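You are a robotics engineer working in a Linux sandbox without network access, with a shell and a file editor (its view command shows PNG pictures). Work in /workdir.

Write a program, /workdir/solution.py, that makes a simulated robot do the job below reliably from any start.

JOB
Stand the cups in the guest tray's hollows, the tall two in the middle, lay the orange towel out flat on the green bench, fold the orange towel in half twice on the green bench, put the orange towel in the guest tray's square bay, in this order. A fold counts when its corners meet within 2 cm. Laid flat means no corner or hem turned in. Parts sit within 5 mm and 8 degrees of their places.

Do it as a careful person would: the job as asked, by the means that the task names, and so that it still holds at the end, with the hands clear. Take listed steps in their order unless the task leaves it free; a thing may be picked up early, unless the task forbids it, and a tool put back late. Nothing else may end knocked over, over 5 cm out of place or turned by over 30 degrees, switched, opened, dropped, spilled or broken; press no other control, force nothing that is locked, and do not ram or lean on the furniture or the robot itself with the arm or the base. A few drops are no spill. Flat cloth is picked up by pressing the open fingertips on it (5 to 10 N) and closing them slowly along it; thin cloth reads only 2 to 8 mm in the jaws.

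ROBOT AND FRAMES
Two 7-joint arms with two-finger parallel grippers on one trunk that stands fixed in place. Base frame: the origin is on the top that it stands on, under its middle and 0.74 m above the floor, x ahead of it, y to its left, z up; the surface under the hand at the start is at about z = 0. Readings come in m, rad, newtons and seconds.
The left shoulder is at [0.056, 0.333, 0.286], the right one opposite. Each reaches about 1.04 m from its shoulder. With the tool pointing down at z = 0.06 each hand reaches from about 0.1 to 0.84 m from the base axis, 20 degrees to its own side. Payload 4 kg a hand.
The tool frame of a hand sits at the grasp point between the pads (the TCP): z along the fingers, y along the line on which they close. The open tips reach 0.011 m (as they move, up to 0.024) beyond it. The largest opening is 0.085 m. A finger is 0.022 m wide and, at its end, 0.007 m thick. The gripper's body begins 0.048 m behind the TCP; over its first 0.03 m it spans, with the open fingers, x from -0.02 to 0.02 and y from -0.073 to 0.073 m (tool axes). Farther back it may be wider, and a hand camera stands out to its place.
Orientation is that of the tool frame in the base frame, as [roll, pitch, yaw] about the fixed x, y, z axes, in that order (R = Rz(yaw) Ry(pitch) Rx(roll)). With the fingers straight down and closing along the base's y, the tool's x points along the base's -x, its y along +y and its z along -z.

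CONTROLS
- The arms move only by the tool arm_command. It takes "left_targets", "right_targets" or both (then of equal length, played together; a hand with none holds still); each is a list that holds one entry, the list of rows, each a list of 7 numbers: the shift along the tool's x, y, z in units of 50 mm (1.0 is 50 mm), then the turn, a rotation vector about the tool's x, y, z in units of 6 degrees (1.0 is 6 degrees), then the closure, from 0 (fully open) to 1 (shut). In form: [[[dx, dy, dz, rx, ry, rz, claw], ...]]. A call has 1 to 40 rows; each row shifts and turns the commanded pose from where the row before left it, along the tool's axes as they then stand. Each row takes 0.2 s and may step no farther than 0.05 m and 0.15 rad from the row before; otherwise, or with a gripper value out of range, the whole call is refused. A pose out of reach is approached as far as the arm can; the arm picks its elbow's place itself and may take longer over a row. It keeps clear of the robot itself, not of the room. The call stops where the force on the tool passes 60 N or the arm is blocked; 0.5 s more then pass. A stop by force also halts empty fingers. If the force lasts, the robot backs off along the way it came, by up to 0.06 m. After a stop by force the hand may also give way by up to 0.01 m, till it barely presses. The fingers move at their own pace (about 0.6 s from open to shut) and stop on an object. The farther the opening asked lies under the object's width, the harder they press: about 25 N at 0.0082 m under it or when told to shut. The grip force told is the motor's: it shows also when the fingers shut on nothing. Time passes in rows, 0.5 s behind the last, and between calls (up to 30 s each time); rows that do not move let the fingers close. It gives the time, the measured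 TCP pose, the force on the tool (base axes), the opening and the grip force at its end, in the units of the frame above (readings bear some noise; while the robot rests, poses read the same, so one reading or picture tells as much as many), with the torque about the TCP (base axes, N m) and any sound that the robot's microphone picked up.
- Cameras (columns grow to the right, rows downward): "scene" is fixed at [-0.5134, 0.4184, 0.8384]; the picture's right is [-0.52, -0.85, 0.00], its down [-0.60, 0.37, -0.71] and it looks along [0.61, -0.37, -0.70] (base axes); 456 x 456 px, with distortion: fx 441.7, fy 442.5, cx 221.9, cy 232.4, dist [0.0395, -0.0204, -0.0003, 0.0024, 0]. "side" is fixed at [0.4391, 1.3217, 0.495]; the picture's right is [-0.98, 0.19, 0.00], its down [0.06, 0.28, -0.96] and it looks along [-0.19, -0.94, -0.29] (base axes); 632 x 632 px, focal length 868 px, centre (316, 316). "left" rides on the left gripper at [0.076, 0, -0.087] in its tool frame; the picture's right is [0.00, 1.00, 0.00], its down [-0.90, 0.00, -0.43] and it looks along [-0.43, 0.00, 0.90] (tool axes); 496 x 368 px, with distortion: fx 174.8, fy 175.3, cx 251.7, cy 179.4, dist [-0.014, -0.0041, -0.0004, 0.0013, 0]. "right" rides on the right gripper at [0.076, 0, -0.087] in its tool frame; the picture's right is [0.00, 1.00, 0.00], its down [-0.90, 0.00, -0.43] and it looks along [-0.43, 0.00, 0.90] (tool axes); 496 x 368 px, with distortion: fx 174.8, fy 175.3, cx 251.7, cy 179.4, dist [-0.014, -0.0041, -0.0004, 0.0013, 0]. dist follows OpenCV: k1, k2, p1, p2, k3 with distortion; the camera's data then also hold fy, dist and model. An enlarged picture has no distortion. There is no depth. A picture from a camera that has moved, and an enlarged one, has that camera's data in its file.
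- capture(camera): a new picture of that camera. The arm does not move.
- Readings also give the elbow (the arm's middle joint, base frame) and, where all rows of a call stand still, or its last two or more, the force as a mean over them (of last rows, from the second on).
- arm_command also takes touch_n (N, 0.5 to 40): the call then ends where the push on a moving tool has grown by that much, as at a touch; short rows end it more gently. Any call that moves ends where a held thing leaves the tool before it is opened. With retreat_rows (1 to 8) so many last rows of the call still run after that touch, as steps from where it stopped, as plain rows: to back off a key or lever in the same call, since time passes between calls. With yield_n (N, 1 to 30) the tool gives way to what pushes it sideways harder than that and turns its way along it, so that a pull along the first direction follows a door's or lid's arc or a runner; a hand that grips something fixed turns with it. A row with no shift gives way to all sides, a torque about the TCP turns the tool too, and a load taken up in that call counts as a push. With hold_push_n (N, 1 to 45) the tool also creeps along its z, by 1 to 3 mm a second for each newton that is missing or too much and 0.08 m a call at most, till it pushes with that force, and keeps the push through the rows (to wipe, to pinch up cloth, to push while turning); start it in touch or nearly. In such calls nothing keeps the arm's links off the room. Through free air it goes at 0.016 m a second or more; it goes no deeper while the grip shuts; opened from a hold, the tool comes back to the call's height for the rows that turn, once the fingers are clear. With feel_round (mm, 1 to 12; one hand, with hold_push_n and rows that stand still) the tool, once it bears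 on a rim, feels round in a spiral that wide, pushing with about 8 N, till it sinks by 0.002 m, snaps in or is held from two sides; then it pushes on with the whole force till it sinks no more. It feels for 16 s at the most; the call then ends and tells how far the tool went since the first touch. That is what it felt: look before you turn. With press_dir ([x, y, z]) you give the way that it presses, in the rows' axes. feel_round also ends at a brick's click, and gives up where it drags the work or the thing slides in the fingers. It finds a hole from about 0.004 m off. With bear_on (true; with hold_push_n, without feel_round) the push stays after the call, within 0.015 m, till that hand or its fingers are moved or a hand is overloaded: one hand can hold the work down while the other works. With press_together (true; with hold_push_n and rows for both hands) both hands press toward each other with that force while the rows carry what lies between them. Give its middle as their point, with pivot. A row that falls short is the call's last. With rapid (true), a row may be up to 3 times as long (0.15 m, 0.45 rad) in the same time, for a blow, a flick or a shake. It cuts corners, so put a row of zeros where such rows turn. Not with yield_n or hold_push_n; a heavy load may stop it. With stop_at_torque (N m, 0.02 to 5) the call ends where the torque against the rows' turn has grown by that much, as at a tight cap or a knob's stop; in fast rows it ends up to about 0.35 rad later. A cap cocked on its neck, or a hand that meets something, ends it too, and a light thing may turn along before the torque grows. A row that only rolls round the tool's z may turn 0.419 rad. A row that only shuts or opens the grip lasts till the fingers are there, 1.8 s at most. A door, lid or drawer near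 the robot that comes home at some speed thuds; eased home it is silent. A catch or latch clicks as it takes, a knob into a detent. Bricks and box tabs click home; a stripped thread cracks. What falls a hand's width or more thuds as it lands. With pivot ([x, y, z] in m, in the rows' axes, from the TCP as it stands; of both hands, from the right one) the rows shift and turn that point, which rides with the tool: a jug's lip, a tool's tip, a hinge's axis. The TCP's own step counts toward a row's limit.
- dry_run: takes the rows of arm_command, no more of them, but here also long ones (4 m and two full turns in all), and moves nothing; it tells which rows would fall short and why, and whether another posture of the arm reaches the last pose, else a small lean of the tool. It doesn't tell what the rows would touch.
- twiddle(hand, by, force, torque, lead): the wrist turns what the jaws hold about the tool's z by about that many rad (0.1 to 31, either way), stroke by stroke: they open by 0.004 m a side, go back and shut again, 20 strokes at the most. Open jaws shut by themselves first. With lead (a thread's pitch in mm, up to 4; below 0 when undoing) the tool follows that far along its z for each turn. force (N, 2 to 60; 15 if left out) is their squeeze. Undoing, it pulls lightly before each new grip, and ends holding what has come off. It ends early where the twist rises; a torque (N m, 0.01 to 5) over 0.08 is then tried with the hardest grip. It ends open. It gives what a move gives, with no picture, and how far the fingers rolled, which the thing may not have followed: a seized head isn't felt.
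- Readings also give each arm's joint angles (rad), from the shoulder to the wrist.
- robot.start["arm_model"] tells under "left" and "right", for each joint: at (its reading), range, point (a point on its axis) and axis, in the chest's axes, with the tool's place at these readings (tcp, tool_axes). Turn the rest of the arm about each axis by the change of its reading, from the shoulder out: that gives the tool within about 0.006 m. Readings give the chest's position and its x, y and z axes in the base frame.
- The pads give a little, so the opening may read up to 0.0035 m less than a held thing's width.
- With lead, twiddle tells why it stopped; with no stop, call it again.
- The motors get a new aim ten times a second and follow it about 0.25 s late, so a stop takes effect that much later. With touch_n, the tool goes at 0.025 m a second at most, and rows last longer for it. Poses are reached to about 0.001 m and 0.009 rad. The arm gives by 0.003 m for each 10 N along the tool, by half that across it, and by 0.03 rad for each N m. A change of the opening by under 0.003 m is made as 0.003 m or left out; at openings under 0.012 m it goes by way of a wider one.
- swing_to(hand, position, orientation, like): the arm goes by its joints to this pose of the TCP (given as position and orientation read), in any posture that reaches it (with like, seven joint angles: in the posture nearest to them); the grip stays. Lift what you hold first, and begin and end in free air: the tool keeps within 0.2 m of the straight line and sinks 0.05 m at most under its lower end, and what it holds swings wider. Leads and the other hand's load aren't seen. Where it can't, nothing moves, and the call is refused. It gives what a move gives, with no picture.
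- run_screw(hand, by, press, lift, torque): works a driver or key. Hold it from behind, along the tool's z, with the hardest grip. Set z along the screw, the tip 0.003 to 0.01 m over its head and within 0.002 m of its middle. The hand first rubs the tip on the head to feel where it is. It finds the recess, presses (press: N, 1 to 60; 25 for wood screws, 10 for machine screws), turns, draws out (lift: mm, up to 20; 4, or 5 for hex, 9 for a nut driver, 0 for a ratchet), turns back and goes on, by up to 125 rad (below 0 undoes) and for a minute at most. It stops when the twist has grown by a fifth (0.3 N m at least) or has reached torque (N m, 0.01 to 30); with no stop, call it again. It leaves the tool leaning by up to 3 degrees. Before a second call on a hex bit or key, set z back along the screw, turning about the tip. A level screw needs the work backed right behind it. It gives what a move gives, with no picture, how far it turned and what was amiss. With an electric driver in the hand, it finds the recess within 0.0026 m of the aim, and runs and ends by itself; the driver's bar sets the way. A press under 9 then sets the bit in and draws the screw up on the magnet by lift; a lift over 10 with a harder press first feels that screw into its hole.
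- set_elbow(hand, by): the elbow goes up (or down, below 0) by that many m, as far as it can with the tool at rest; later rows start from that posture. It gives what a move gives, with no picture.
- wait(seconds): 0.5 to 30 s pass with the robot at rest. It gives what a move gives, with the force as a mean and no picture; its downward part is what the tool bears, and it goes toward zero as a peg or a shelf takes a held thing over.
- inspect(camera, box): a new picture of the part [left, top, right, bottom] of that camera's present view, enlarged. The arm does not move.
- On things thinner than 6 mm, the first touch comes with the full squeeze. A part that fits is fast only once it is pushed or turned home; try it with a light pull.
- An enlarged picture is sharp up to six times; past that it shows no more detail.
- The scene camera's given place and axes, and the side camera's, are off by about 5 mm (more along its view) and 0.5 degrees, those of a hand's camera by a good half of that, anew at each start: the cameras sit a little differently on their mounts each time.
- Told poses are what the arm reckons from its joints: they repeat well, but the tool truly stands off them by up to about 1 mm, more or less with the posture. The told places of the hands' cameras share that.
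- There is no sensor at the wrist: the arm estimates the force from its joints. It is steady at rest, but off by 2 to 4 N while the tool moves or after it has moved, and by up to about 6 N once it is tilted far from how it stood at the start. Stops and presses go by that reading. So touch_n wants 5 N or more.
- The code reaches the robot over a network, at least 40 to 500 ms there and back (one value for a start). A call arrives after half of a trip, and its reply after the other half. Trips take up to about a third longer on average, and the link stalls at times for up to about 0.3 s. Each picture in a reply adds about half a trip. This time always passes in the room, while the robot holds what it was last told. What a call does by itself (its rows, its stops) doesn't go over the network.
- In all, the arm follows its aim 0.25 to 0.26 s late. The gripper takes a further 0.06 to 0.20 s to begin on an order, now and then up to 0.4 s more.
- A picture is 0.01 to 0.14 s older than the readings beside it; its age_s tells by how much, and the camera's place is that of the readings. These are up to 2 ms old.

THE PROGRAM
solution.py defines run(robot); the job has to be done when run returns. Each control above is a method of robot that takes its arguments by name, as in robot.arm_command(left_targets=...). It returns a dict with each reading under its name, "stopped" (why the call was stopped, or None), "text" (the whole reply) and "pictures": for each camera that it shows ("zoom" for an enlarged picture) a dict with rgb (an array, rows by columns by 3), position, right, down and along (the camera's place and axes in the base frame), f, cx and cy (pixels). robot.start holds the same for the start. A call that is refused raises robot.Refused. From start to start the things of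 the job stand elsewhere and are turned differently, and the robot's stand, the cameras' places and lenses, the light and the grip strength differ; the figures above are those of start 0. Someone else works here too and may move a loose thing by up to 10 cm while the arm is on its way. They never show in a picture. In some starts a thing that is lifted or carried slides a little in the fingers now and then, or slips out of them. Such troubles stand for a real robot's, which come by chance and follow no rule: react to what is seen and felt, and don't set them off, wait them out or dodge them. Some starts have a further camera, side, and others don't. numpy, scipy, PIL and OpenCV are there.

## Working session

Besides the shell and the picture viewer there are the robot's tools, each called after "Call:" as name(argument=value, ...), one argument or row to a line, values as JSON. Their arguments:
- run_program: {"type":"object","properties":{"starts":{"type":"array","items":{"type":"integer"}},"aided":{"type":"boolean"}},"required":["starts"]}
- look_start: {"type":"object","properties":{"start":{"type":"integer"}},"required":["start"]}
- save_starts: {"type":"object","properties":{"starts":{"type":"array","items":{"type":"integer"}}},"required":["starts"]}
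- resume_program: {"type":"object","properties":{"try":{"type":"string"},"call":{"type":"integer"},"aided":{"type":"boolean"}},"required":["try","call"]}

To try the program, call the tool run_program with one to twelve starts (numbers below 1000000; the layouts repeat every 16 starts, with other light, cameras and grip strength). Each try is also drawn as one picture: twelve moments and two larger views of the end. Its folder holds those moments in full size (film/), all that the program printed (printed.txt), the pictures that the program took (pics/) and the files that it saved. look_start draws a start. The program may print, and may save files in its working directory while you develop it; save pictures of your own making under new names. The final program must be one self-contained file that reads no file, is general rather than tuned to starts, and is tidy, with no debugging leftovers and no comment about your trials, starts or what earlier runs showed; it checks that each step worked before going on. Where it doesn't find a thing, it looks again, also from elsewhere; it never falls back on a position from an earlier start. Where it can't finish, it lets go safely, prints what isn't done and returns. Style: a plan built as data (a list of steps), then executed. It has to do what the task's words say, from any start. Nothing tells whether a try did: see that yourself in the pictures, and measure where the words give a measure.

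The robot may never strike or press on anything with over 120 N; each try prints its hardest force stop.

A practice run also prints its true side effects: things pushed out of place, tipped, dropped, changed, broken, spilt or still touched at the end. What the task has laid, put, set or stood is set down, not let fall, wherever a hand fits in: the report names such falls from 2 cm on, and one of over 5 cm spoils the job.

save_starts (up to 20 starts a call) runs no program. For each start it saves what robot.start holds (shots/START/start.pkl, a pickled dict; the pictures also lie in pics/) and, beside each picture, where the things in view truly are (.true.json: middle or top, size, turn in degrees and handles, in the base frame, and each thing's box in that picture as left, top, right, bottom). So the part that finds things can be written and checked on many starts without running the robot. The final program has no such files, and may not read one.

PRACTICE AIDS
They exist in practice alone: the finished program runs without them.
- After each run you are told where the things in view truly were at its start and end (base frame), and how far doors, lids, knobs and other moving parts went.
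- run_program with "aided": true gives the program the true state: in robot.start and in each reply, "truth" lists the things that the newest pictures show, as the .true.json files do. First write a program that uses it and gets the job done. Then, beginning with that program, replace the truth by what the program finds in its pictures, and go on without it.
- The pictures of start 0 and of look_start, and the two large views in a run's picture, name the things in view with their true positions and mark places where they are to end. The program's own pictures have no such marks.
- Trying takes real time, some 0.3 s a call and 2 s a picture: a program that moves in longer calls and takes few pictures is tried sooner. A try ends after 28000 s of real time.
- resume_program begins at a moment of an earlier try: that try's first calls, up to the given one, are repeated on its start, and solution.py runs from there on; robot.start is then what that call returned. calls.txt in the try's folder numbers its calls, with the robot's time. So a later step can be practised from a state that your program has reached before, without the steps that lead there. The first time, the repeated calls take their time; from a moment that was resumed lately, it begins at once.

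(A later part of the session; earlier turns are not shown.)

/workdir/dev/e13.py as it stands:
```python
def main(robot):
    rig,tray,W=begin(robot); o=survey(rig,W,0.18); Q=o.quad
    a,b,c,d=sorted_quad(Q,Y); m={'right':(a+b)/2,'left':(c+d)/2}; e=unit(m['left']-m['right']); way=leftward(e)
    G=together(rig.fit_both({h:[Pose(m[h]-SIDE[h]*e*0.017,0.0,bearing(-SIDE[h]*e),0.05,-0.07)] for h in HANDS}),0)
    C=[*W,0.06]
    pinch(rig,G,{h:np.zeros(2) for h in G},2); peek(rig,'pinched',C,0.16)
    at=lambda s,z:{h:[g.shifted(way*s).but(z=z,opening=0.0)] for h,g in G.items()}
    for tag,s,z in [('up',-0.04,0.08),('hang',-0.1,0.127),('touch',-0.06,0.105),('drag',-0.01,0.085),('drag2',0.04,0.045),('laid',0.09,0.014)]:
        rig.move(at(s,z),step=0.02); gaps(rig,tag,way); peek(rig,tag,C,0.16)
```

```bash
cd /workdir && cat dev/e10lib.py dev/e14lib.py dev/e14.py dev/mk.sh dev/sum9.py dev/slip.py dev/pack.py dev/seq.py
```

```text
def gaps(rig,tag,way):
    C=np.array(true_towel(rig)['own_corners'])[:,:2]; note('GAPS',tag,'along',np.round(1000*C@way).astype(int),'across',np.round(1000*C@leftward(way)).astype(int),true_towel(rig)['lies_open'],true_towel(rig)['top_z'])
def lay_over(rig,G,way,end,leg,layers,tilt,zrel,drag=0.015):
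    mid=np.mean([g.xy for g in G.values()],axis=0); ways={}
    for h,g in G.items():
        top=leg-g.opening/2; e=g.but(xy=g.xy-mid+end,opening=0.0); roll=-tilt*np.sign(way@leftward(toward(g.heading)))
        run=top+drag
        ways[h]=[g,g.but(z=top+0.015,opening=0.0),e.shifted(-way*run).but(z=top+0.015),e.shifted(-way*(run-0.02)).but(z=top),e.shifted(-way*(run-0.05)).but(z=top-0.022,roll=roll/2),
                 e.shifted(-way*(drag+0.005)).but(z=zrel+0.012,roll=roll),e.but(z=zrel,roll=roll)]
    pinch(rig,together(ways,0),{h:np.zeros(2) for h in G},layers)
    rig.move({h:w[1:3] for h,w in ways.items()},step=0.02); gaps(rig,'hang',way)
    rig.move({h:w[3:] for h,w in ways.items()},step=0.02); gaps(rig,'laid',way)
    o=0.03; S={h:rig.pose[h] for h in G}
    E={h:S[h].shifted(way*0.003,np.sin(tilt)*0.009).but(opening=o) for h in G}
    rig.move({h:[S[h].blend(E[h],0.5),E[h],E[h]] for h in G}); gaps(rig,'opened',way)
    out=(0.05*np.sin(tilt),0.05*np.cos(tilt)) if tilt else (0.035,0.004)
    rig.move({h:[E[h].shifted(way*out[0],out[1]),E[h].shifted(way*out[0]).but(z=0.07),E[h].shifted(way*0.05).but(z=0.11,roll=0.0)] for h in G},step=0.015); gaps(rig,'left',way)
class T:
    def covers(self,grid,m): return np.all(np.abs(grid-self.c)<np.array([0.132,0.122])+m,axis=-1)
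TRAY=T()
def sorted_quad(Q,way):
    k=np.argmin([(Q[i]+Q[(i+1)%4])@way for i in range(4)]); return np.roll(Q,-k,0)
X,Y=np.eye(2)
def fold1(rig,Q,W):
    a,b,c,d=sorted_quad(Q,X); m={'right':(a+b)/2,'left':(c+d)/2}; e=unit(m['left']-m['right']); way=leftward(e)
    G={h:Pose(m[h]-SIDE[h]*e*0.02,0.0,bearing(e),0.036) for h in HANDS}
    lay_over(rig,G,way,W+way*0.05,0.137,1,0,0.012); o=survey(rig,W,0.18,'fold1'); gaps(rig,'1',way); return o
def fold2(rig,Q,W,w2,tilt,zrel,inset=0.017,lean=-0.07):
    a,b,c,d=sorted_quad(Q,Y); m={'right':(a+b)/2,'left':(c+d)/2}; e=unit(m['left']-m['right']); way=leftward(e)
    G=together(rig.fit_both({h:[Pose(m[h]-SIDE[h]*e*inset,0.0,bearing(-SIDE[h]*e),w2,lean)] for h in HANDS}),0); note('GAP2',rig.gap({h:[g] for h,g in G.items()}))
    lay_over(rig,G,way,W+way*0.04,0.137,2,tilt,zrel); o=survey(rig,W,0.14,'fold2'); gaps(rig,'2',way); return o
def carry(rig,Q,bay,w,t):
    a,b,c,d=sorted_quad(Q,X); way=-X; zero={'left':np.zeros(2)}
    turn=wrap(bearing(a-b+d-c),np.pi/2); g=Pose(Q.mean(0),0.0,turn+t*np.pi/2,w); e=Pose(bay,0.07,t*np.pi/2,0.0)
    P=rig.fit('left',[g,g.but(z=0.075,opening=0.0),e.but(z=0.075),e.but(z=0.03)]); pinch(rig,{'left':P[0]},zero,4)
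    rig.go('left',*P[1:3],step=0.025); gaps(rig,'hang',way)
    rig.go('left',P[3],P[3].but(z=0.013),step=0.01); gaps(rig,'laid',way)
    s=P[3].but(z=0.006+4*LAYER-0.001); E=s.but(opening=w)
    rig.go('left',*[s.blend(E,f) for f in np.linspace(0,1,9)],E.shifted(up=0.003),E.shifted(up=0.02),E.but(z=0.11))
    gaps(rig,'bay',way); note('BAY',bay,true_towel(rig)['centre'])
    rig.travel({'left':rig.fit('left',[Pose(bay,0.25,0.7)])[0]}); save_view('bay',TopView(rig.close_up(square(bay,0.14,0)),bay,0.16,0.008),(),rig)

def judge(rig,o): note('AREA',o.area,o.sides,o.lacks,true_towel(rig)['lies_open'])
def flatten(rig,o,W,N=9):
    st=0
    for k in range(N):
        near=o.area>0.067 and o.lacks.max()<0.016
        if near and o.lacks.max()<(0.009 if st<2 else 0.012) and o.area>0.072 and o.sides.min()>(0.263 if st<2 else 0.259): return o
        if near and st<3: note('IRON'); stretch_side(rig,o,o.sides.argmin()); st+=1
        else: spread_pass(rig,o,W); st=0
        o=survey(rig,W); judge(rig,o)
def run_no(): return int(os.getcwd().split('/')[-1].split('_')[0])
def begin(robot):
    if 'left' not in robot.start['pictures']: robot.start['pictures']['left']=robot.capture(camera='left')['pictures']['left']
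    rig=Rig(robot); tray=np.array({6:[.37,.23],9:[.37,.38],11:[.42,.28]}.get(variant(),[.42,.23])); TRAY.c=tray
    return rig,tray,np.array([tray[0]+0.01,min(0.0,tray[1]-0.32)])
def run(robot):
    try: main(robot)
    except Exception:
        import traceback; note(traceback.format_exc()); print('failed')
SHOTS=[0]; CAMS={}
def peek(rig,tag,c,half=0.13,cams=('side','scene')):
    for cam in cams:
        if cam not in CAMS: CAMS[cam]=Picture(pickle.load(open(f'/workdir/shots/{variant()}/start.pkl','rb'))['pictures'][cam])
        P=CAMS[cam]; c=np.array(c,float); u=P.project(c); r=half*P.focal[0]/((c-P.position)@P.axes[:,2]); n=P.rgb.shape[0]
        box=[int(np.clip(v,0,n)) for v in (u[0]-r,u[1]-0.75*r,u[0]+r,u[1]+0.75*r)]
        d=rig.robot.inspect(camera=cam,box=box)['pictures']['zoom']; im=cv2.resize(np.asarray(d['rgb'])[...,::-1],(400,300),interpolation=cv2.INTER_AREA); t=true_towel(rig)
        if t:
            for i,p in enumerate(Picture(d).project(np.array(t['own_corners']))*[400/d['rgb'].shape[1],300/d['rgb'].shape[0]]): cv2.putText(im,str(i),(int(p[0])-3,int(p[1])+3),0,0.35,(255,0,0),1)
        cv2.imwrite(f'p{cam}_{SHOTS[0]:02d}_{tag}.png',im)
    SHOTS[0]+=1
def let_fall(rig,hands,way,wipe,o=0.03):
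    S={h:rig.pose[h] for h in hands}; E={h:S[h].shifted(way*0.003).but(opening=o) for h in hands}
    rig.move({h:[S[h].blend(E[h],0.5),E[h],E[h]] for h in hands}); gaps(rig,'opened',way)
    rig.move({h:[E[h].shifted(way*wipe,0.004),E[h].shifted(way*wipe).but(z=0.06),E[h].shifted(way*wipe).but(z=0.11)] for h in hands},step=0.015)
def lay_over(rig,G,way,end,layers,zrel,wipe):
    mid=np.mean([g.xy for g in G.values()],axis=0); ways={}
    for h,g in G.items():
        top=0.137-g.opening/2; e=g.but(xy=g.xy-mid+end,opening=0.0)
        ways[h]=[g,g.but(z=0.08,opening=0.0).blend(e.shifted(-way*0.2).but(z=0.08),0.3)]+[e.shifted(-way*s).but(z=z) for s,z in ((0.2,top+0.012),(0.17,top-0.004),(0.12,top-0.018),(0.06,0.45*top),(0.02,zrel+0.008),(0,zrel))]
    ways=rig.fit_both(ways) if len(G)==2 else {h:rig.fit(h,w) for h,w in ways.items()}
    pinch(rig,together(ways,0),{h:np.zeros(2) for h in G},layers)
    rig.move({h:w[1:3] for h,w in ways.items()},step=0.025); gaps(rig,'hang',way)
    rig.move({h:w[3:] for h,w in ways.items()},step=0.02); gaps(rig,'laid',way)
    let_fall(rig,G,way,wipe)
def fold1(rig,Q,W):
    a,b,c,d=sorted_quad(Q,Y); m={'right':(a+b)/2,'left':(c+d)/2}; e=unit(m['left']-m['right']); way=-leftward(e)
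    G={h:Pose(m[h]-SIDE[h]*e*0.02,0.0,bearing(-SIDE[h]*e),0.036) for h in HANDS}
    lay_over(rig,G,way,W+way*0.065,1,0.012,0.035); o=survey(rig,W,0.18,'fold1'); gaps(rig,'1',way); return o
def fold2(rig,Q,W,w2,wipe,toward_spine=0.005):
    a,b,c,d=sorted_quad(Q,X); m1,m2=(a+b)/2,(c+d)/2; e=unit(m2-m1); way=leftward(e)
    lay_over(rig,{'left':Pose((m1+m2)/2+e*toward_spine,0.0,bearing(e),w2)},way,W+way*0.06+[0.02,0],2,0.014,wipe); o=survey(rig,W,0.14,'fold2'); gaps(rig,'2',way); return o
def carry(rig,Q,bay,depth,wipe=0.02):
    a,b,c,d=sorted_quad(Q,-Y); inw=leftward(unit(b-a)); out=unit(Q.mean(0)-(a+b)/2); way=Y; w=depth+0.012
    g=Pose((a+b)/2+inw*(depth-w/2),0.0,bearing(-inw)-np.pi/2,w); e=Pose(bay+way*(0.069-depth*0.6),0.0,0.0,0.0); s=g.shifted(inw*w/2).but(opening=0.0)
    P=rig.fit('left',[g,s.shifted(way*0.02).but(z=0.045),e.shifted(-way*0.2).but(z=0.055),e.shifted(-way*0.08).but(z=0.05),e.shifted(-way*0.02).but(z=0.027),e.but(z=0.021)])
    pinch(rig,{'left':P[0]},{'left':inw},4); gaps(rig,'pinched',way)
    rig.go('left',*P[1:3],step=0.02); gaps(rig,'hang',way)
    rig.go('left',*P[3:],step=0.02); gaps(rig,'laid',way)
    let_fall(rig,['left'],way,wipe,0.026); gaps(rig,'bay',way); note('BAY',np.array(true_towel(rig)['centre'][:2])-bay)
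    rig.travel({'left':rig.fit('left',[Pose(bay,0.25,0.7)])[0]}); save_view('bay',TopView(rig.close_up(square(bay,0.14,0)),bay,0.16,0.008),(),rig)
def main(robot):
    rig,tray,W=begin(robot); K=variant(); rig.unwind()
    o=flatten(rig,survey(rig,np.array(true_towel(rig)['centre'][:2]),0.16),W); Q=o.quad
    w2=[0.055,0.075][K%2]; wipe=[0.035,0.0][(K//2)%2]; depth=[0.03,0.04,0.05][(K//4)%3]; note('VAR',K,w2,wipe,depth)
    C=np.array(true_towel(rig)['own_corners'])[:,:2]; off=C.mean(0)-Q.mean(0); note('OFF',off)
    o=fold1(rig,Q+off,W); o=fold2(rig,o.quad+off,W,w2,wipe); note('QUAD',o.quad); carry(rig,o.quad+off,tray+[0.032,0],depth)
#!/bin/bash
cd /workdir; cat src/10_core.py dev/devhead.py "$@" > solution.py; python3 -m py_compile solution.py && date
import sys,re,ast,numpy as np,glob
run=sys.argv[1]
for d in sorted(glob.glob(f'/workdir/runs/{run}_start*'),key=lambda d:int(d.split('start')[1])):
    out=[d.split('start')[1]+':']; L=open(d+'/log.txt').read().split('\n')
    for l in L:
        if l.startswith('HELD'): out.append('H'+'/'.join(str(round(1e3*x,1)) for x in ast.literal_eval(l[5:])))
        if l.startswith('AREA'):
            m=re.match(r'AREA (\S+) (\[.*?\]) (\[.*?\]) (\S+)',l); out.append(f"A{m[1][3:]}(L{min(ast.literal_eval(m[2]))*1e3:.0f},c{max(ast.literal_eval(m[3]))*1e3:.0f},{m[4]})")
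        if l.startswith('IRON'): out.append('iron')
        if l.startswith('VAR'): out.append('\n    '+l)
        m=re.match(r'GAPS (\S+) along (\[.*?\]) across (\[.*?\]) (\S+) (\S+)',l)
        if m:
            C=np.array([ast.literal_eval(m[2]),ast.literal_eval(m[3])]).T; D=np.linalg.norm(C[:,None]-C,axis=-1)
            g=np.sort(D,axis=1)[:,1].max() if D.max()>150 else D.max(); out.append(f"{m[1]}={g:.0f}"+(f"(z{float(m[5])*1e3:.0f})" if m[1] in('1','2','bay') else ''))
        if l.startswith('BAY'): out.append(l)
        if 'Error' in l or 'Trouble:' in l: out.append('!!'+l[-60:]+' :: '+[x for x in L if x.startswith('  t')][-1][-230:])
    print(*out)
import sys,re,ast,glob,numpy as np
for run in sys.argv[1:]:
  for d in sorted(glob.glob(f'/workdir/runs/{run}_start*'),key=lambda d:int(d.split('start')[1])):
    L=open(d+'/log.txt').read().split('\n'); C=lambda l:np.array(ast.literal_eval(re.search(r'\[\[.*\]\]',l)[0]))
    i=[k for k,l in enumerate(L) if l.startswith('TOWEL fold1')]
    if not i: continue
    A=C(L[i[0]]); nx=[l for l in L[i[0]:] if l.startswith('TOWEL pinched')]; f2=[l for l in L[i[0]:] if l.startswith('TOWEL fold2')]
    if not nx: continue
    B=C(nx[0]); ax=np.argmax(np.ptp(A[:,:2],axis=0)); o=np.argsort(A[:,ax]); o=[*sorted(o[:2],key=lambda k:A[k,2]),*sorted(o[2:],key=lambda k:A[k,2])]
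    out=f"{run}_{d.split('start')[1]} {[l for l in L if l.startswith('VAR')][0][4:]} | along {np.round(1e3*(B-A)[o,ax]).astype(int)} across {np.round(1e3*(B-A)[o,1-ax]).astype(int)}"
    if f2: F=C(f2[0]); F=F-F.mean(0); out+=f" | final along {np.round(1e3*F[o,ax]).astype(int)} across {np.round(1e3*F[o,1-ax]).astype(int)}"
    print(out)
import sys,glob
from PIL import Image,ImageDraw
run,tags=sys.argv[1],sys.argv[2].split(','); S=int(sys.argv[3]) if len(sys.argv)>3 else 240; q=int(sys.argv[4]) if len(sys.argv)>4 else 125
D=sorted(glob.glob(f'/workdir/runs/{run}_start*'),key=lambda d:int(d.split('start')[1])); n=min(6,len(D))
W=Image.new('RGB',(n*S,S*len(tags)*((len(D)+5)//6)))
for i,d in enumerate(D):
    for j,t in enumerate(tags):
        fs=sorted(glob.glob(f'{d}/v*_{t}.png'))
        if not fs: continue
        im=Image.open(fs[-1]).convert('RGB'); w,h=im.size; im=im.crop((w//2-q,h//2-q,w//2+q,h//2+q)).resize((S,S),Image.LANCZOS); ImageDraw.Draw(im).text((2,2),d.split('start')[1]+' '+t,fill=(0,0,255)); W.paste(im,(S*(i%6),S*(j+len(tags)*(i//6))))
W.save('/workdir/tmp/m.png')
from PIL import Image,ImageDraw
import glob,sys
run=sys.argv[1]; ks=sys.argv[2].split(','); pats=sys.argv[3].split(','); n=int(sys.argv[4]); S=int(sys.argv[5]) if len(sys.argv)>5 else 250; half=int(sys.argv[6]) if len(sys.argv)>6 else 200
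W=Image.new('RGB',(n*S,len(ks)*S))
for r,k in enumerate(ks):
    fs=[f for f in sorted(glob.glob(f'/workdir/runs/{run}_start{k}/v*.png')) if f[:-4].split('_')[-1] in pats]
    for i,f in enumerate(fs[:n]):
        im=Image.open(f).convert('RGB'); w,h=im.size; q=min(half,w//2); im=im.crop((w//2-q,h//2-q,w//2+q,h//2+q)).resize((S,S),Image.LANCZOS); ImageDraw.Draw(im).text((2,2),k+' '+f.split('/')[-1][:-4],fill=(0,0,255)); W.paste(im,(S*i,S*r))
W.save('/workdir/tmp/m.png')
```

View /workdir/start0/pics/000_scene.png

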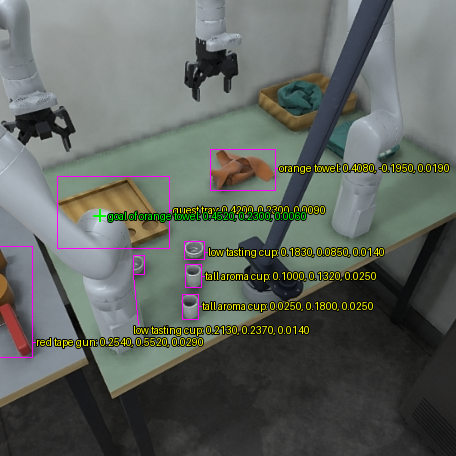

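```bash
cd /workdir && python3 dev/sum9.py 017 && python3 dev/slip.py 017 && python3 dev/pack.py 017 fold1,fold2 && ls runs/017_start1 && cat shots/0/pics/*scene.true.json | head -c 5000
```

```text
0: H3.1/0.0 A195(L33,c17,0.26) H7.4/1.6 A595(L213,c17,0.8) H2.3/2.3 A73(L256,c10,0.97) iron A737(L262,c6,0.97) iron A74(L263,c8,0.98) 
    VAR 0 0.055 0.035 0.03 H2.3/2.3 hang=11 laid=10 opened=10 1=10(z15) H9.0 hang=54 laid=53 opened=53 2=63(z26) H2.0 pinched=64 hang=69 laid=70 opened=69 bay=69(z35) BAY [0.014, -0.021]
1: H5.9/2.2 A614(L218,c12,0.8) H2.2/2.2 A752(L268,c6,0.99) 
    VAR 1 0.075 0.035 0.03 H2.2/2.2 hang=33 laid=9 opened=9 1=9(z15) H3.3 hang=37 laid=22 opened=22 2=22(z27) H4.4 pinched=24 hang=23 laid=16 opened=17 bay=17(z34) BAY [0.005, 0.002]
2: H4.1/2.0 A656(L231,c11,0.84) H2.4/2.4 A758(L270,c7,0.97) 
    VAR 2 0.055 0.0 0.03 H2.0/2.4 hang=36 laid=10 opened=10 1=10(z15) H8.0 hang=59 laid=97 opened=98 2=98(z35) H2.0 pinched=99 hang=97 laid=101 opened=100 bay=100(z44) BAY [0.003, -0.014]
3: H4.0/1.2 A591(L210,c18,0.78) H2.4/2.4 A746(L266,c4,0.97) 
    VAR 3 0.075 0.0 0.03 H2.0/2.0 hang=13 laid=11 opened=11 1=11(z14) H3.2 hang=33 laid=27 opened=27 2=27(z26) H2.8 pinched=26 hang=27 laid=21 opened=21 bay=21(z37) BAY [0.003, -0.004]
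4: H3.2/2.4 A582(L220,c12,0.77) H2.4/2.4 A747(L266,c4,0.98) 
    VAR 4 0.055 0.035 0.04 H2.4/2.4 hang=19 laid=8 opened=8 1=8(z14) H3.6 hang=51 laid=57 opened=56 2=53(z23) H4.3 pinched=53 hang=47 laid=41 opened=40 bay=41(z32) BAY [0.003, 0.004]
5: H3.6/2.1 A606(L210,c3,0.8) H4.0/2.3 A604(L207,c5,0.79) H2.3/2.3 A735(L264,c8,0.98) 
    VAR 5 0.075 0.035 0.04 H2.3/2.3 hang=15 laid=14 opened=14 1=14(z15) H3.6 hang=40 laid=23 opened=24 2=24(z35) H3.2 pinched=24 hang=23 laid=26 opened=24 bay=24(z37) BAY [0.007, -0.004]
6: H2.7/2.4 A586(L211,c21,0.79) H2.4/2.4 A728(L261,c9,0.98) iron A729(L262,c9,0.98) iron A729(L262,c8,0.98) 
    VAR 6 0.055 0.0 0.04 H2.4/2.4 hang=22 laid=25 opened=25 1=25(z15) H3.6 hang=50 laid=36 opened=36 2=36(z33) H6.0 pinched=32 hang=31 laid=30 opened=30 bay=30(z39) BAY [0.001, 0.017]
7: H3.2/2.0 A566(L188,c12,0.75) H3.2/2.4 A584(L211,c10,0.76) H2.4/2.4 A743(L259,c8,0.95) iron A743(L264,c7,0.96) 
    VAR 7 0.075 0.0 0.04 H2.0/2.4 hang=21 laid=23 opened=22 1=22(z14) H9.2 hang=65 laid=89 opened=89 2=89(z32) H8.4 pinched=86 hang=91 laid=94 opened=94 bay=94(z36) BAY [0.014, -0.013]
8: H2.3/2.3 A552(L200,c17,0.74) H2.3/0.0 A597(L199,c5,0.8) H2.3/2.3 A73(L262,c5,0.98) iron A732(L264,c3,0.98) 
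    VAR 8 0.055 0.035 0.05 H2.3/2.3 hang=19 laid=10 opened=10 1=10(z16) H3.5 hang=45 laid=23 opened=24 2=23(z24) H4.3 pinched=24 hang=23 laid=23 opened=23 bay=23(z31) BAY [0.003, 0.004]
9: H3.6/2.3 A609(L210,c20,0.81) H2.3/2.3 A74(L267,c5,0.97) 
    VAR 9 0.075 0.035 0.05 H2.3/2.3 hang=21 laid=12 opened=12 1=12(z15) H3.3 hang=27 laid=16 opened=16 2=16(z26) H3.3 pinched=14 hang=13 laid=30 opened=29 bay=29(z32) BAY [-0.003, 0.001]
10: H4.0/2.5 A56(L203,c11,0.75) H2.5/2.5 A741(L263,c4,0.98) iron A744(L267,c3,0.99) 
    VAR 10 0.055 0.0 0.05 H2.5/2.5 hang=22 laid=9 opened=9 1=9(z14) H10.5 hang=34 laid=27 opened=27 2=27(z20) H4.0 pinched=26 hang=26 laid=21 opened=21 bay=21(z37) BAY [0.0, 0.004]
11: H2.9/2.0 A605(L212,c9,0.79) H2.3/2.3 A758(L269,c5,0.99) 
    VAR 11 0.075 0.0 0.05 H2.3/2.3 hang=26 laid=55 opened=55 1=55(z15) H3.2 hang=53 laid=55 opened=56 2=55(z28) H4.8 pinched=55 hang=55 laid=52 opened=52 bay=52(z37) BAY [-0.001, 0.005]
017_0 0 0.055 0.035 0.03 | along [ 16  22 -27 -28] across [-1 -1 -2 -1] | final along [-30  18  -4  16] across [ 21 -20  12 -12]
017_1 1 0.075 0.035 0.03 | along [ 22  29 -31 -31] across [ 5  6 -2 -2] | final along [-10  -1   0  10] across [ 3 -3  6 -7]
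017_2 2 0.055 0.0 0.03 | along [ 12  17 -21 -25] across [2 2 1 0] | final along [-48   3  16  30] across [ 22 -13  28 -38]
017_3 3 0.075 0.0 0.03 | along [ 35  38 -31 -32] across [8 8 0 1] | final along [-5 -6  2 10] across [  9   3   2 -13]
017_4 4 0.055 0.035 0.04 | along [ 11  17 -26 -28] across [2 1 2 2] | final along [-19 -13  12  22] across [ 16   9  -5 -18]
017_5 5 0.075 0.035 0.04 | along [ 36  43 -29 -31] across [ 3  7 -2 -2] | final along [-7  2 -1  7] across [  7   1   5 -12]
017_6 6 0.055 0.0 0.04 | along [ 14  18 -24 -26] across [10 13  1  1] | final along [-9  2  3  3] across [  3  -1  17 -19]
017_7 7 0.075 0.0 0.04 | along [ 27  29 -30 -34] across [4 4 5 3] | final along [-48  11  15  24] across [ 27 -31  27 -25]
017_8 8 0.055 0.035 0.05 | along [ 42  42 -31 -33] across [-15 -12  -4  -4] | final along [-3 -6 -2 10] across [-6 -1 13 -7]
017_9 9 0.075 0.035 0.05 | along [ 45  45 -28 -30] across [ 2  3  0 -1] | final along [-1  2 -4  4] across [ 5 -4  7 -8]
017_10 10 0.055 0.0 0.05 | along [ 25  26 -29 -29] across [1 1 0 0] | final along [-11  -9   9  13] across [ 6  4 -2 -8]
017_11 11 0.075 0.0 0.05 | along [ 19  25 -26 -30] across [ 7  5 -5  0] | final along [-21 -10  27   4] across [ -1  -9  26 -15]
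calls.txt
film
film.png
log.txt
pics
printed.txt
solution.py
v01_s.pkl
v01_s.png
v02_plan.pkl
v02_plan.png
v03_s.pkl
v03_s.png
v04_plan.pkl
v04_plan.png
v05_s.pkl
v05_s.png
v06_fold1.pkl
v06_fold1.png
v07_fold2.pkl
v07_fold2.png
v08_bay.pkl
v08_bay.png
{"time_s": 0.0, "things": [{"name": "low tasting cup", "centre": [0.213, 0.237, 0.014], "size": [0.048, 0.048, 0.028], "yaw": -147.0, "tilt": 0, "foot_top_z": [0.0, 0.028], "box": [133, 255, 144, 274]}, {"name": "tall aroma cup", "centre": [0.025, 0.18, 0.025], "size": [0.036, 0.036, 0.05], "yaw": -79.0, "tilt": 0, "foot_top_z": [0.0, 0.05], "box": [182, 294, 198, 319]}, {"name": "tall aroma cup", "centre": [0.1, 0.132, 0.025], "size": [0.036, 0.036, 0.05], "yaw": 3.0, "tilt": 0, "foot_top_z": [0.0, 0.05], "box": [185, 264, 201, 287]}, {"name": "low tasting cup", "centre": [0.183, 0.085, 0.014], "size": [0.048, 0.048, 0.028], "yaw": -44.0, "tilt": 0, "foot_top_z": [0.0, 0.028], "box": [184, 241, 204, 259]}, {"name": "orange towel", "centre": [0.408, -0.195, 0.019], "corners": [[0.329, -0.248, 0.001], [0.371, -0.287, 0.018], [0.531, -0.185, 0.01], [0.412, -0.095, 0.037]], "top_z": 0.061, "own_corners": [[0.423, -0.109, 0.002], [0.378, -0.175, 0.001], [0.329, -0.248, 0.001], [0.531, -0.185, 0.01]], "lies_open": 0.24, "box": [210, 149, 275, 190]}, {"name": "green bench", "top": [0.345, -0.195, 0.0], "size": [1.18, 0.78], "yaw": -90.0}, {"name": "guest tray's square bay", "top": [0.452, 0.23, 0.006], "size": [0.22, 0.18], "yaw": -90.0}, {"name": "guest tray", "centre": [0.42, 0.23, 0.009], "size": [0.244, 0.264, 0.018], "yaw": -90.0, "tilt": 0, "foot_top_z": [0.0, 0.018], "box": [57, 176, 169, 248]}, {"name": "red tape gun", "centre": [0.254, 0.552, 0.029], "size": [0.307, 0.125, 0.058], "yaw": 5.0, "tilt": 0, "foot_top_z": [0.0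, 0.058], "handles": [[0.162, 0.527, 0.029]], "box": [-13, 246, 32, 357]}]}
```

View /workdir/tmp/m.png

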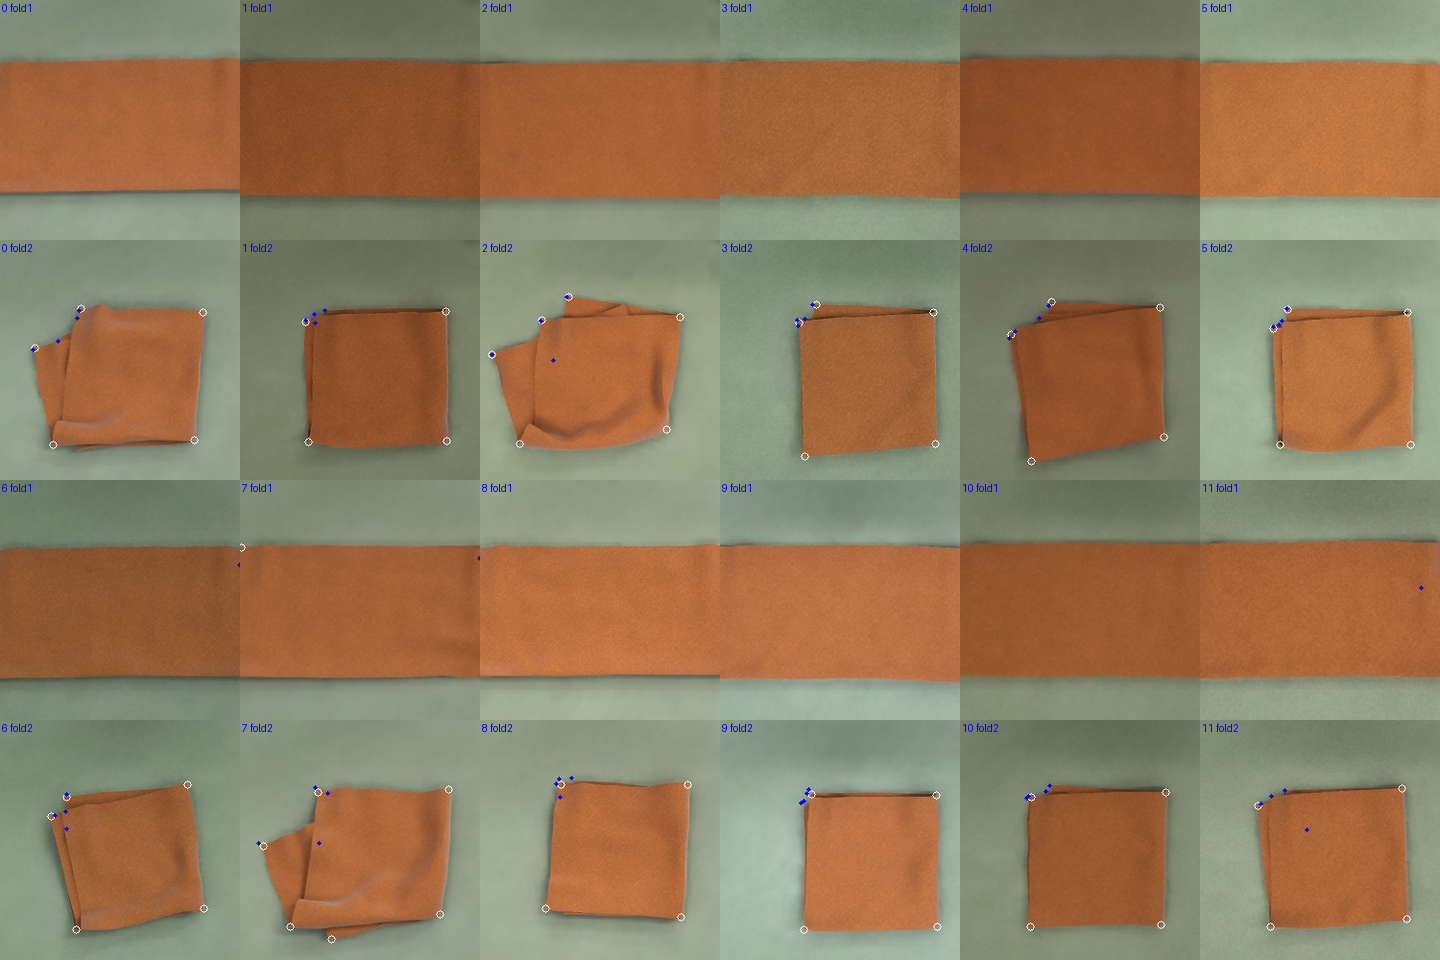

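```bash
cd /workdir && cat dev/e5.py; echo ------; sed -n 1,200p dev/e6.py | cut -c1-260 | tail -45; echo ------; cat dev/e7.py | cut -c1-260; ls runs | tr '\n' ' '
```

```text
def run(robot):
    b=Bot(robot)
    b.upd(robot.wait(seconds=0.5))
    V=[(1,'perp',0.028,0,0.03),(1,'edge',0.026,0.014,0.03),(1,'perp',0.02,0,0.024),(1,'edge',0.02,0.012,0.022),(1,'diag',0.032,0,0.03),(1,'edge',0.01,0.014,0.044),(1,'edge',0.018,0.014,0.044),(1,'perp',0.02,0,0.05)]
    for k,(i,kind,u,v,w) in enumerate(V):
        b.go('right',b.pos('right')+[0,0,0.002]); b.cap('right')
        C=np.array(tw(b.r)['own_corners']); C[:,2]=0
        A=C[i]; e1=unit(C[0]-A); e2=unit(C[2]-A); d=unit(e1+e2)
        if kind=='perp': g=A+u*d; a=head(d)-np.pi
        if kind=='diag': g=A+u*d; a=head(d)-np.pi/2
        if kind=='edge': g=A+u*e1+v*e2; a=head(e2)-np.pi
        a=(a+np.pi)%(2*np.pi)-np.pi
        log('VARIANT',kind,u,v,w,a)
        if k==0:
            p,R=look_at(g+[-0.10,0.17,0.15],g+[0,0,0.02]); b.go('left',p,R)
        pinch2(b,{'right':(g,down(a))},w=w,z=0.0215,n=4); show(b)
        b.go('right',[g[0]+0.01*d[0],g[1]+0.01*d[1],0.06],step=0.02); show(b)
        c=robot_cam(b,'left'); q=project(c,g+[0,0,0.025])[0]; b.zoom('left',[q[0]-45,q[1]-35,q[0]+45,q[1]+35])
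        b.path({'right':[([g[0],g[1],0.027],),(None,None,1-w/0.085),([g[0],g[1],0.08],)]},step=0.02); show(b)
        b.zoom('left',[q[0]-45,q[1]-35,q[0]+45,q[1]+35])
------
        release(rig,{h:0.04 for h in G},A); return
    way=-np.sign(inw@toward(n))
    span=dist(rig.pose['left'].xy,rig.pose['right'].xy); x0=W[0]-way*0.15
    def pair(x,z,span): return {h:Pose(np.array([x,W[1]+SIDE[h]*span/2]),z,G[h].heading-n,0,0.0) for h in HANDS}
    up={h:rig.pose[h].but(z=0.2) for h in HANDS}; hang=pair(x0,0.33,max(span,0.19))
    rig.move({h:[up[h],hang[h]] for h in HANDS},step=0.035); show(rig,'hang')
    wide=pair(x0,0.33,0.33)
    t=rig.move({h:[wide[h]] for h in HANDS},step=0.003,touch_n=6)
    span=dist(rig.measured('left')[0],rig.measured('right')[0]); note('SPAN',t,span); show(rig,'taut')
    span-=0.002
    S=[pair(x0,0.30,span),pair(x0+way*0.05,0.235,span),pair(W[0]+way*0.12,0.04,span),pair(W[0]+way*0.13,0.03,span)]
    rig.move({h:[s[h] for s in S] for h in HANDS},step=0.025); show(rig,'laid')
    release(rig,{h:G[h].opening for h in G},anchors(rig.pose))
def arc(rig,ends,height,n=12,zend=0.032):
    ways={}
    for h,e in ends.items():
        s=rig.pose[h]; e=s.but(xy=e,z=zend,lean=0.0)
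        ways[h]=[s.blend(e,(1-np.cos(t))/2).shifted(up=height*np.sin(t)) for t in np.linspace(0,np.pi,n+1)[1:]]
    rig.move(ways,step=0.025)
def gaps(rig,tag):
    C=np.array(true_towel(rig)['own_corners']); note('GAPS',tag,[round(dist(C[i],C[j]),3) for i in range(4) for j in range(i)])
def run(robot):
    rig=Rig(robot); K=int(os.getcwd().split('start')[-1].split('/')[0]) if 'start' in os.getcwd() else int(rig.measured('left')[0][0]*1e4)
    V=[(0.020,0.010,0.030),(0.014,0.010,0.036),(0.026,0.012,0.036),(0.022,0.004,0.034)][K%4]; note('VAR',K,V,os.getcwd())
    tray=[t for t in robot.start['truth'] if t['name']=='guest tray'][0]['centre']
    W=np.array([0.43,min(0.0,tray[1]-0.33)])
    o=survey(rig,np.array(true_towel(rig)['centre'][:2]),0.16)
    for k in range(3):
        spread(rig,o,V,W); o=survey(rig,W); note('AREA',o.area,fit_quad(o))
        if k>=1 and o.area>0.073: break
    else: return
    Q=fit_quad(o); k=np.argmin([(Q[i]+Q[(i+1)%4])[0] for i in range(4)]); a,b,c,d=np.roll(Q,-k,0)
    inw=leftward(unit(b-a)); G,n=corner_grips(rig,a,b,inw,*V); A=anchors(G)
    if not all(pinch(rig,G,A).values()): return
    far={h:(d-a if dist(G[h].xy,a)<dist(G[h].xy,b) else c-b) for h in HANDS}
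    arc(rig,{h:rig.pose[h].xy+far[h]-2*V[1]*inw for h in HANDS},0.08); show(rig,'folded')
    release(rig,{h:V[2] for h in HANDS},A,2); o=survey(rig,W+[0.07,0],0.18,'fold1'); gaps(rig,'1')
    Q=fit_quad(o); k=np.argmin([(Q[i]+Q[(i+1)%4])[1] for i in range(4)]); a,b,c,d=np.roll(Q,-k,0); inw=leftward(unit(b-a))
    mode=(K//4)%3; note('MODE',mode)
    if mode==0: v=0.010; g=Pose((a+b)/2+v*inw,0.024,bearing(inw)-np.pi,0,0.04); A=0*inw; back=2*v
    if mode==1: v=0.010; g=Pose((a+b)/2+v*inw,0.024,bearing(inw)-np.pi/2,0,0.036); A=inw; back=0.028+0.008
    if mode==2: v=0.010; g=Pose((a+b)/2+v*inw,0.024,bearing(inw)-np.pi,0,0.06); A=0*inw; back=2*v
    if not pinch(rig,{'right':g},{'right':A})['right']: return
    arc(rig,{'right':rig.pose['right'].xy+(c+d-a-b)/2-back*inw},0.08,zend=0.034); show(rig,'folded2')
    release(rig,{'right':g.opening},{'right':-A},4); o=survey(rig,W+[0.07,0.07],0.13,'fold2'); gaps(rig,'2')
------
def variant():
    return int(os.getcwd().split('start')[-1].split('/')[0].split('_')[0])
def lay_fold(rig,H,way,leg,w,layers,extra=0.0):
    """H: hands holding the ridge; lay it toward `way`."""
    top=0.024+leg-w/2
    P={h:rig.pose[h] for h in H}
    rig.move({h:[P[h].but(z=top+0.012)] for h in H},step=0.02); show(rig,'hang'); 
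    try: rig.robot.capture(camera='side')
    except Exception: pass
    zl=0.024+0.0015*layers+0.002
    S=[(0.02,top+0.002),(0.05,top-0.02),(leg-0.02+extra,zl+0.012),(leg+extra,zl)]
    rig.move({h:[P[h].shifted(way*d).but(z=z) for d,z in S] for h in H},step=0.02); show(rig,'laid')
    try: rig.robot.capture(camera='side')
    except Exception: pass
    o=0.03
    E={h:rig.pose[h].shifted(way*(o/2-0.002),tip_reach(o)-tip_reach(0)).but(opening=o) for h in H}
    rig.move({h:[rig.pose[h].blend(E[h],0.5),E[h],E[h],E[h]] for h in H}); show(rig,'opened')
    rig.move({h:[E[h].shifted(way*0.035,0.002),E[h].shifted(way*0.04,0.02),E[h].shifted(way*0.04).but(z=0.12)] for h in H},step=0.012); show(rig,'wiped')
def main(robot):
    rig=Rig(robot); K=variant(); note('VAR',K)
    rig.lens['right']=robot.capture(camera='right')['pictures']['right']
    W=np.array(true_towel(rig)['centre'][:2])
    o=survey(rig,W); Q=fit_quad(o); k=np.argmin([(Q[i]+Q[(i+1)%4])[0] for i in range(4)]); a,b,c,d=np.roll(Q,-k,0)  # a near-left, b near-right
    m={'left':(a+d)/2,'right':(b+c)/2}; e=unit(m['left']-m['right']); way=-leftward(e)*-1
    way=leftward(e)   # toward the robot
    w={1:0.036,5:0.036,6:0.05,9:0.03}[K]; v={1:0.014,5:0.03,6:0.02,9:0.02}[K]
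    G={h:upright(rig,h,Pose(m[h]-SIDE[h]*e*v,0.024,bearing(SIDE[h]*e),0,w)) for h in HANDS}; note(G)
    if not all(pinch(rig,G,{h:np.zeros(2) for h in G}).values()): return
    lay_fold(rig,HANDS,way,0.139,w,2); o=survey(rig,W+way*0.07,0.18,'fold1'); gaps(rig,'1')
    Q=fit_quad(o); k=np.argmin([(Q[i]+Q[(i+1)%4])[0] for i in range(4)]); a,b,c,d=np.roll(Q,-k,0)
    m1,m2=(a+b)/2,(c+d)/2; e=unit(m2-m1); way=-leftward(e); w={1:0.06,5:0.075,6:0.05,9:0.06}[K]
    if K in(1,5): G={'right':upright(rig,'right',Pose((m1+m2)/2,0.024,bearing(e),0,w))}
    else: G={'right':rig.fit_heading('right',Pose(m1+e*0.018,0.024,bearing(e),-0.15,w)),'left':rig.fit_heading('left',Pose(m2-e*0.018,0.024,bearing(-e),-0.15,w))}
    if not all(pinch(rig,G,{h:np.zeros(2) for h in G}).values()): return
    lay_fold(rig,list(G),way,0.139,w,4); o=survey(rig,(m1+m2)/2+way*0.07,0.13,'fold2'); gaps(rig,'2')
def run(robot):
    try: main(robot)
    except Exception:
        import traceback; note(traceback.format_exc()); print('failed')
002_start0 003_start0 004_start0 004_start1 004_start2 004_start3 005_start0 005_start1 005_start2 005_start3 005_start4 005_start5 006_start4 007_start0 007_start1 007_start10 007_start11 007_start2 007_start3 007_start4 007_start5 007_start6 007_start7 007_start8 007_start9 008_start1 009_start9 010_start0 010_start1 010_start10 010_start13 010_start2 010_start3 010_start4 010_start5 010_start6 010_start7 010_start8 010_start9 011_start0 011_start1 011_start10 011_start11 011_start2 011_start3 011_start4 011_start5 011_start6 011_start7 011_start8 011_start9 012_start0 012_start1 012_start10 012_start11 012_start2 012_start3 012_start4 012_start5 012_start6 012_start7 012_start8 012_start9 013_start5 014_start6 015_start0 015_start1 015_start10 015_start11 015_start2 015_start3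 015_start4 015_start5 015_start6 015_start7 015_start8 015_start9 016_start9 017_start0 017_start1 017_start10 017_start11 017_start2 017_start3 017_start4 017_start5 017_start6 017_start7 017_start8 017_start9 
```

```bash
cd /workdir && grep -n "def \|VAR" dev/e8.py dev/e9.py dev/e10.py dev/e11.py dev/e12.py dev/e13.py | cut -c1-220; nproc; free -g
```

```text
dev/e8.py:1:def variant():
dev/e8.py:3:def survey(rig,c,half=0.2,tag='s'):
dev/e8.py:12:def spots(o,i,n):
dev/e8.py:23:def spread(rig,o,W):
dev/e8.py:49:def gaps(rig,tag,way):
dev/e8.py:51:def lay_over(rig,G,stays,way,end,leg,layers,tilt,zrel,floor=0.0,clear=0.0):
dev/e8.py:70:    def covers(self,grid,m): return np.all(np.abs(grid-self.c)<np.array([0.132,0.122])+m,axis=-1)
dev/e8.py:72:def main(robot):
dev/e8.py:81:    tilt,zrel=[(0,0.006),(0,0.018),(0.55,0.006),(0.55,0.014)][K%4]; mode=(K//4)%3; note('VAR',K,tilt,zrel,mode)
dev/e8.py:100:def run(robot):
dev/e9.py:1:def variant():
dev/e9.py:3:def survey(rig,c,half=0.2,tag='s'):
dev/e9.py:12:def spots(o,i,n):
dev/e9.py:23:def spread(rig,o,W):
dev/e9.py:49:def gaps(rig,tag,way):
dev/e9.py:51:def lay_over(rig,G,stays,way,end,leg,layers,tilt,zrel,floor=0.0,clear=0.0):
dev/e9.py:66:def iron(rig,corner,inw):
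dev/e9.py:72:    def covers(self,grid,m): return np.all(np.abs(grid-self.c)<np.array([0.132,0.122])+m,axis=-1)
dev/e9.py:74:def main(robot):
dev/e9.py:79:    def judge(o):
dev/e9.py:88:    w2,tilt,zrel,off=[(0.06,0.78,0.012,0),(0.075,0.78,0.012,0),(0.06,0.5,0.016,0),(0.06,0.78,0.012,0.02)][K%4]; t=(K//4)%3; note('VAR',K,w2,tilt,zrel,off,t)
dev/e9.py:109:def run(robot):
dev/e10.py:1:def gaps(rig,tag,way):
dev/e10.py:3:def lay_over(rig,G,way,end,leg,layers,tilt,zrel,drag=0.015):
dev/e10.py:19:    def covers(self,grid,m): return np.all(np.abs(grid-self.c)<np.array([0.132,0.122])+m,axis=-1)
dev/e10.py:21:def sorted_quad(Q,way):
dev/e10.py:24:def fold1(rig,Q,W):
dev/e10.py:28:def fold2(rig,Q,W,w2,tilt,zrel,inset=0.017):
dev/e10.py:32:def carry(rig,Q,bay,w,t):
dev/e10.py:42:def main(robot):
dev/e10.py:47:    def judge(o):
dev/e10.py:53:    w2,tilt,zrel=[(0.045,0,0.012),(0.06,0,0.014),(0.045,0.6,0.012),(0.06,0.6,0.014)][K%4]; w,t=[(0.085,0),(0.065,0),(0.085,1)][(K//4)%3]; note('VAR',K,w2,tilt,zrel,w,t)
dev/e10.py:56:def run(robot):
dev/e11.py:1:def stretch(rig,a,b,by):
dev/e11.py:9:def main(robot):
dev/e11.py:16:    w2,tilt,zrel,w,t={5:(0.045,0,0.012,0.085,0),6:(0.06,0,0.014,0.085,1)}[variant()]; note('VAR',w2,tilt,zrel,w,t)
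dev/e12.py:1:def main(robot):
dev/e12.py:4:    w2,tilt,zrel=[(0.045,0,0.012),(0.06,0,0.014),(0.045,0.6,0.012),(0.06,0.6,0.014)][K%4]; w,t=[(0.085,0),(0.065,0),(0.085,1)][(K//4)%3]; note('VAR',K,w2,tilt,zrel,w,t)
dev/e13.py:1:def main(robot):
2
               total        used        free      shared  buff/cache   available
Mem:               3           0           3           0           0           3
Swap:              0           0           0
```

```bash
cd /workdir && for k in 0 1 2 3 4 5 6 7 8 9 10 11; do echo "== $k"; grep -h "^VAR\|^GAPS\|^HELD\|^AREA\|^MODE" runs/007_start$k/log.txt | cut -c1-90 | tr '\n' ';' | cut -c1-600; echo; done; python3 dev/pack.py 007 fold1,fold2 240 170
```

```text
== 0
VAR 0 (0.02, 0.01, 0.03) /workdir/runs/007_start0;

== 1
VAR 1 (0.014, 0.01, 0.036) /workdir/runs/007_start1;HELD {'left': True, 'right': True} [0.0037, 0.003];AREA 0.0583 [[0.3321, 0.0474], [0.3714, -0.2254], [0.5892, -0.2006], [0.5655, 0.0504]];HELD {'left': True, 'right': True} [0.0022, 0.0022];AREA 0.0741 [[0.2875, 0.0338], [0.2885, -0.2349], [0.562, -0.2435], [0.562, 0.0308]];HELD {'left': True, 'right': True} [0.0022, 0.0022];GAPS 1 [0.232, 0.257, 0.034, 0.027, 0.255, 0.279];MODE 0;HELD {'right': True} [0.0022];GAPS 2 [0.086, 0.096, 0.099, 0.026, 0.108, 0.095];

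== 2
VAR 2 (0.026, 0.012, 0.036) /workdir/runs/007_start2;HELD {'left': True, 'right': True} [0.0076, 0.002];AREA 0.0653 [[0.3419, -0.2212], [0.5873, -0.2389], [0.5734, 0.0364], [0.345, 0.0502]];HELD {'left': True, 'right': True} [0.002, 0.0024];

== 3
VAR 3 (0.022, 0.004, 0.034) /workdir/runs/007_start3;HELD {'left': True, 'right': True} [0.0024, 0.0024];

== 4
VAR 4 (0.02, 0.01, 0.03) /workdir/runs/007_start4;HELD {'left': True, 'right': True} [0.0016, 0.0024];AREA 0.0637 [[0.3434, 0.0384], [0.3549, -0.2347], [0.5822, -0.2301], [0.5899, 0.0292]];HELD {'left': True, 'right': True} [0.0016, 0.0019];AREA 0.0727 [[0.2788, -0.2384], [0.5494, -0.2539], [0.5579, 0.0212], [0.2928, 0.0256]];HELD {'left': True, 'right': True} [0.0019, 0.0016];AREA 0.0683 [[0.3169, 0.0388], [0.3205, -0.2367], [0.5732, -0.2323], [0.5673, 0.032]];

== 5
VAR 5 (0.014, 0.01, 0.036) /workdir/runs/007_start5;HELD {'left': True, 'right': True} [0.0036, 0.0027];AREA 0.057 [[0.3355, 0.0042], [0.398, -0.2606], [0.5788, -0.2279], [0.5759, 0.0376]];HELD {'left': True, 'right': True} [0.0023, 0.0023];AREA 0.0747 [[0.2884, -0.2397], [0.5549, -0.2437], [0.564, 0.0292], [0.2864, 0.0336]];HELD {'left': True, 'right': True} [0.0023, 0.0023];GAPS 1 [0.238, 0.259, 0.036, 0.028, 0.259, 0.277];MODE 1;HELD {'right': True} [0.0032];GAPS 2 [0.035, 0.044, 0.035, 0.031, 0.024, 0.033];

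== 6
VAR 6 (0.026, 0.012, 0.036) /workdir/runs/007_start6;HELD {'left': True, 'right': True} [0.0104, 0.002];AREA 0.0597 [[0.3428, 0.0177], [0.3774, -0.2476], [0.593, -0.2312], [0.5743, 0.028]];HELD {'left': True, 'right': True} [0.0024, 0.0024];AREA 0.0731 [[0.287, -0.2383], [0.555, -0.2443], [0.5586, 0.0229], [0.287, 0.0324]];HELD {'left': True, 'right': True} [0.0024, 0.0024];GAPS 1 [0.26, 0.266, 0.034, 0.024, 0.274, 0.278];MODE 1;HELD {'right': True} [0.0024];GAPS 2 [0.033, 0.095, 0.126, 0.023, 0.031, 0.097];

== 7
VAR 7 (0.022, 0.004, 0.034) /workdir/runs/007_start7;

== 8
VAR 8 (0.02, 0.01, 0.03) /workdir/runs/007_start8;HELD {'left': True, 'right': True} [0.0031, 0.0035];AREA 0.0619 [[0.3199, 0.0163], [0.3655, -0.2515], [0.5687, -0.2286], [0.578, 0.0413]];HELD {'left': False, 'right': True} [0.0, 0.0023];AREA 0.0629 [[0.319, 0.0172], [0.3598, -0.2517], [0.5704, -0.2341], [0.5725, 0.0396]];HELD {'left': True, 'right': True} [0.0023, 0.0023];AREA 0.0731 [[0.294, 0.0343], [0.294, -0.2374], [0.5595, -0.2397], [0.565, 0.0322]];HELD {'left': True, 'right': True} [0.0023, 0.0016];GAPS 1 [0.254, 0.269, 0.018, 0.018, 0.263, 0.278];MODE 2;HELD {'right': True} [0.0043];G

== 9
VAR 9 (0.014, 0.01, 0.036) /workdir/runs/007_start9;HELD {'left': True, 'right': True} [0.0023, 0.0023];AREA 0.0616 [[0.3369, 0.1541], [0.35, -0.119], [0.5783, -0.119], [0.5682, 0.1403]];HELD {'left': True, 'right': True} [0.0023, 0.0023];AREA 0.0737 [[0.2833, 0.1323], [0.2893, -0.1369], [0.5606, -0.1396], [0.5551, 0.1343]];HELD {'left': True, 'right': True} [0.0023, 0.0023];GAPS 1 [0.243, 0.26, 0.028, 0.025, 0.262, 0.278];MODE 2;HELD {'right': True} [0.0063];GAPS 2 [0.05, 0.018, 0.043, 0.022, 0.052, 0.013];

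== 10
VAR 10 (0.026, 0.012, 0.036) /workdir/runs/007_start10;HELD {'left': True, 'right': False} [0.0032, 0.0];AREA 0.0188 [[0.3059, -0.2387], [0.1602, -0.2566], [0.4729, -0.1758], [0.3645, -0.0244]];HELD {'left': True, 'right': True} [0.0035, 0.0027];AREA 0.0555 [[0.386, -0.2234], [0.5951, -0.2309], [0.5745, 0.0379], [0.3781, 0.0498]];HELD {'left': True, 'right': True} [0.0025, 0.0025];AREA 0.0749 [[0.288, -0.233], [0.5605, -0.243], [0.5622, 0.0305], [0.288, 0.039]];HELD {'left': True, 'right': True} [0.0025, 0.0025];GAPS 1 [0.266, 0.273, 0.023, 0.016, 0.273, 0.278];MODE 2;HELD {'right': True} [0.0

== 11
VAR 11 (0.022, 0.004, 0.034) /workdir/runs/007_start11;HELD {'left': True, 'right': False} [0.0036, 0.0];AREA 0.0193 [[0.3833, -0.3142], [0.385, -0.3144], [0.4836, -0.1916], [0.3163, -0.0734]];HELD {'left': True, 'right': True} [0.0029, 0.0023];AREA 0.0568 [[0.3529, -0.1563], [0.5796, -0.1727], [0.5704, 0.0793], [0.3754, 0.1196]];HELD {'left': False, 'right': True} [0.0004, 0.002];AREA 0.0566 [[0.3534, -0.1617], [0.5814, -0.1717], [0.5671, 0.0826], [0.3683, 0.1097]];
```

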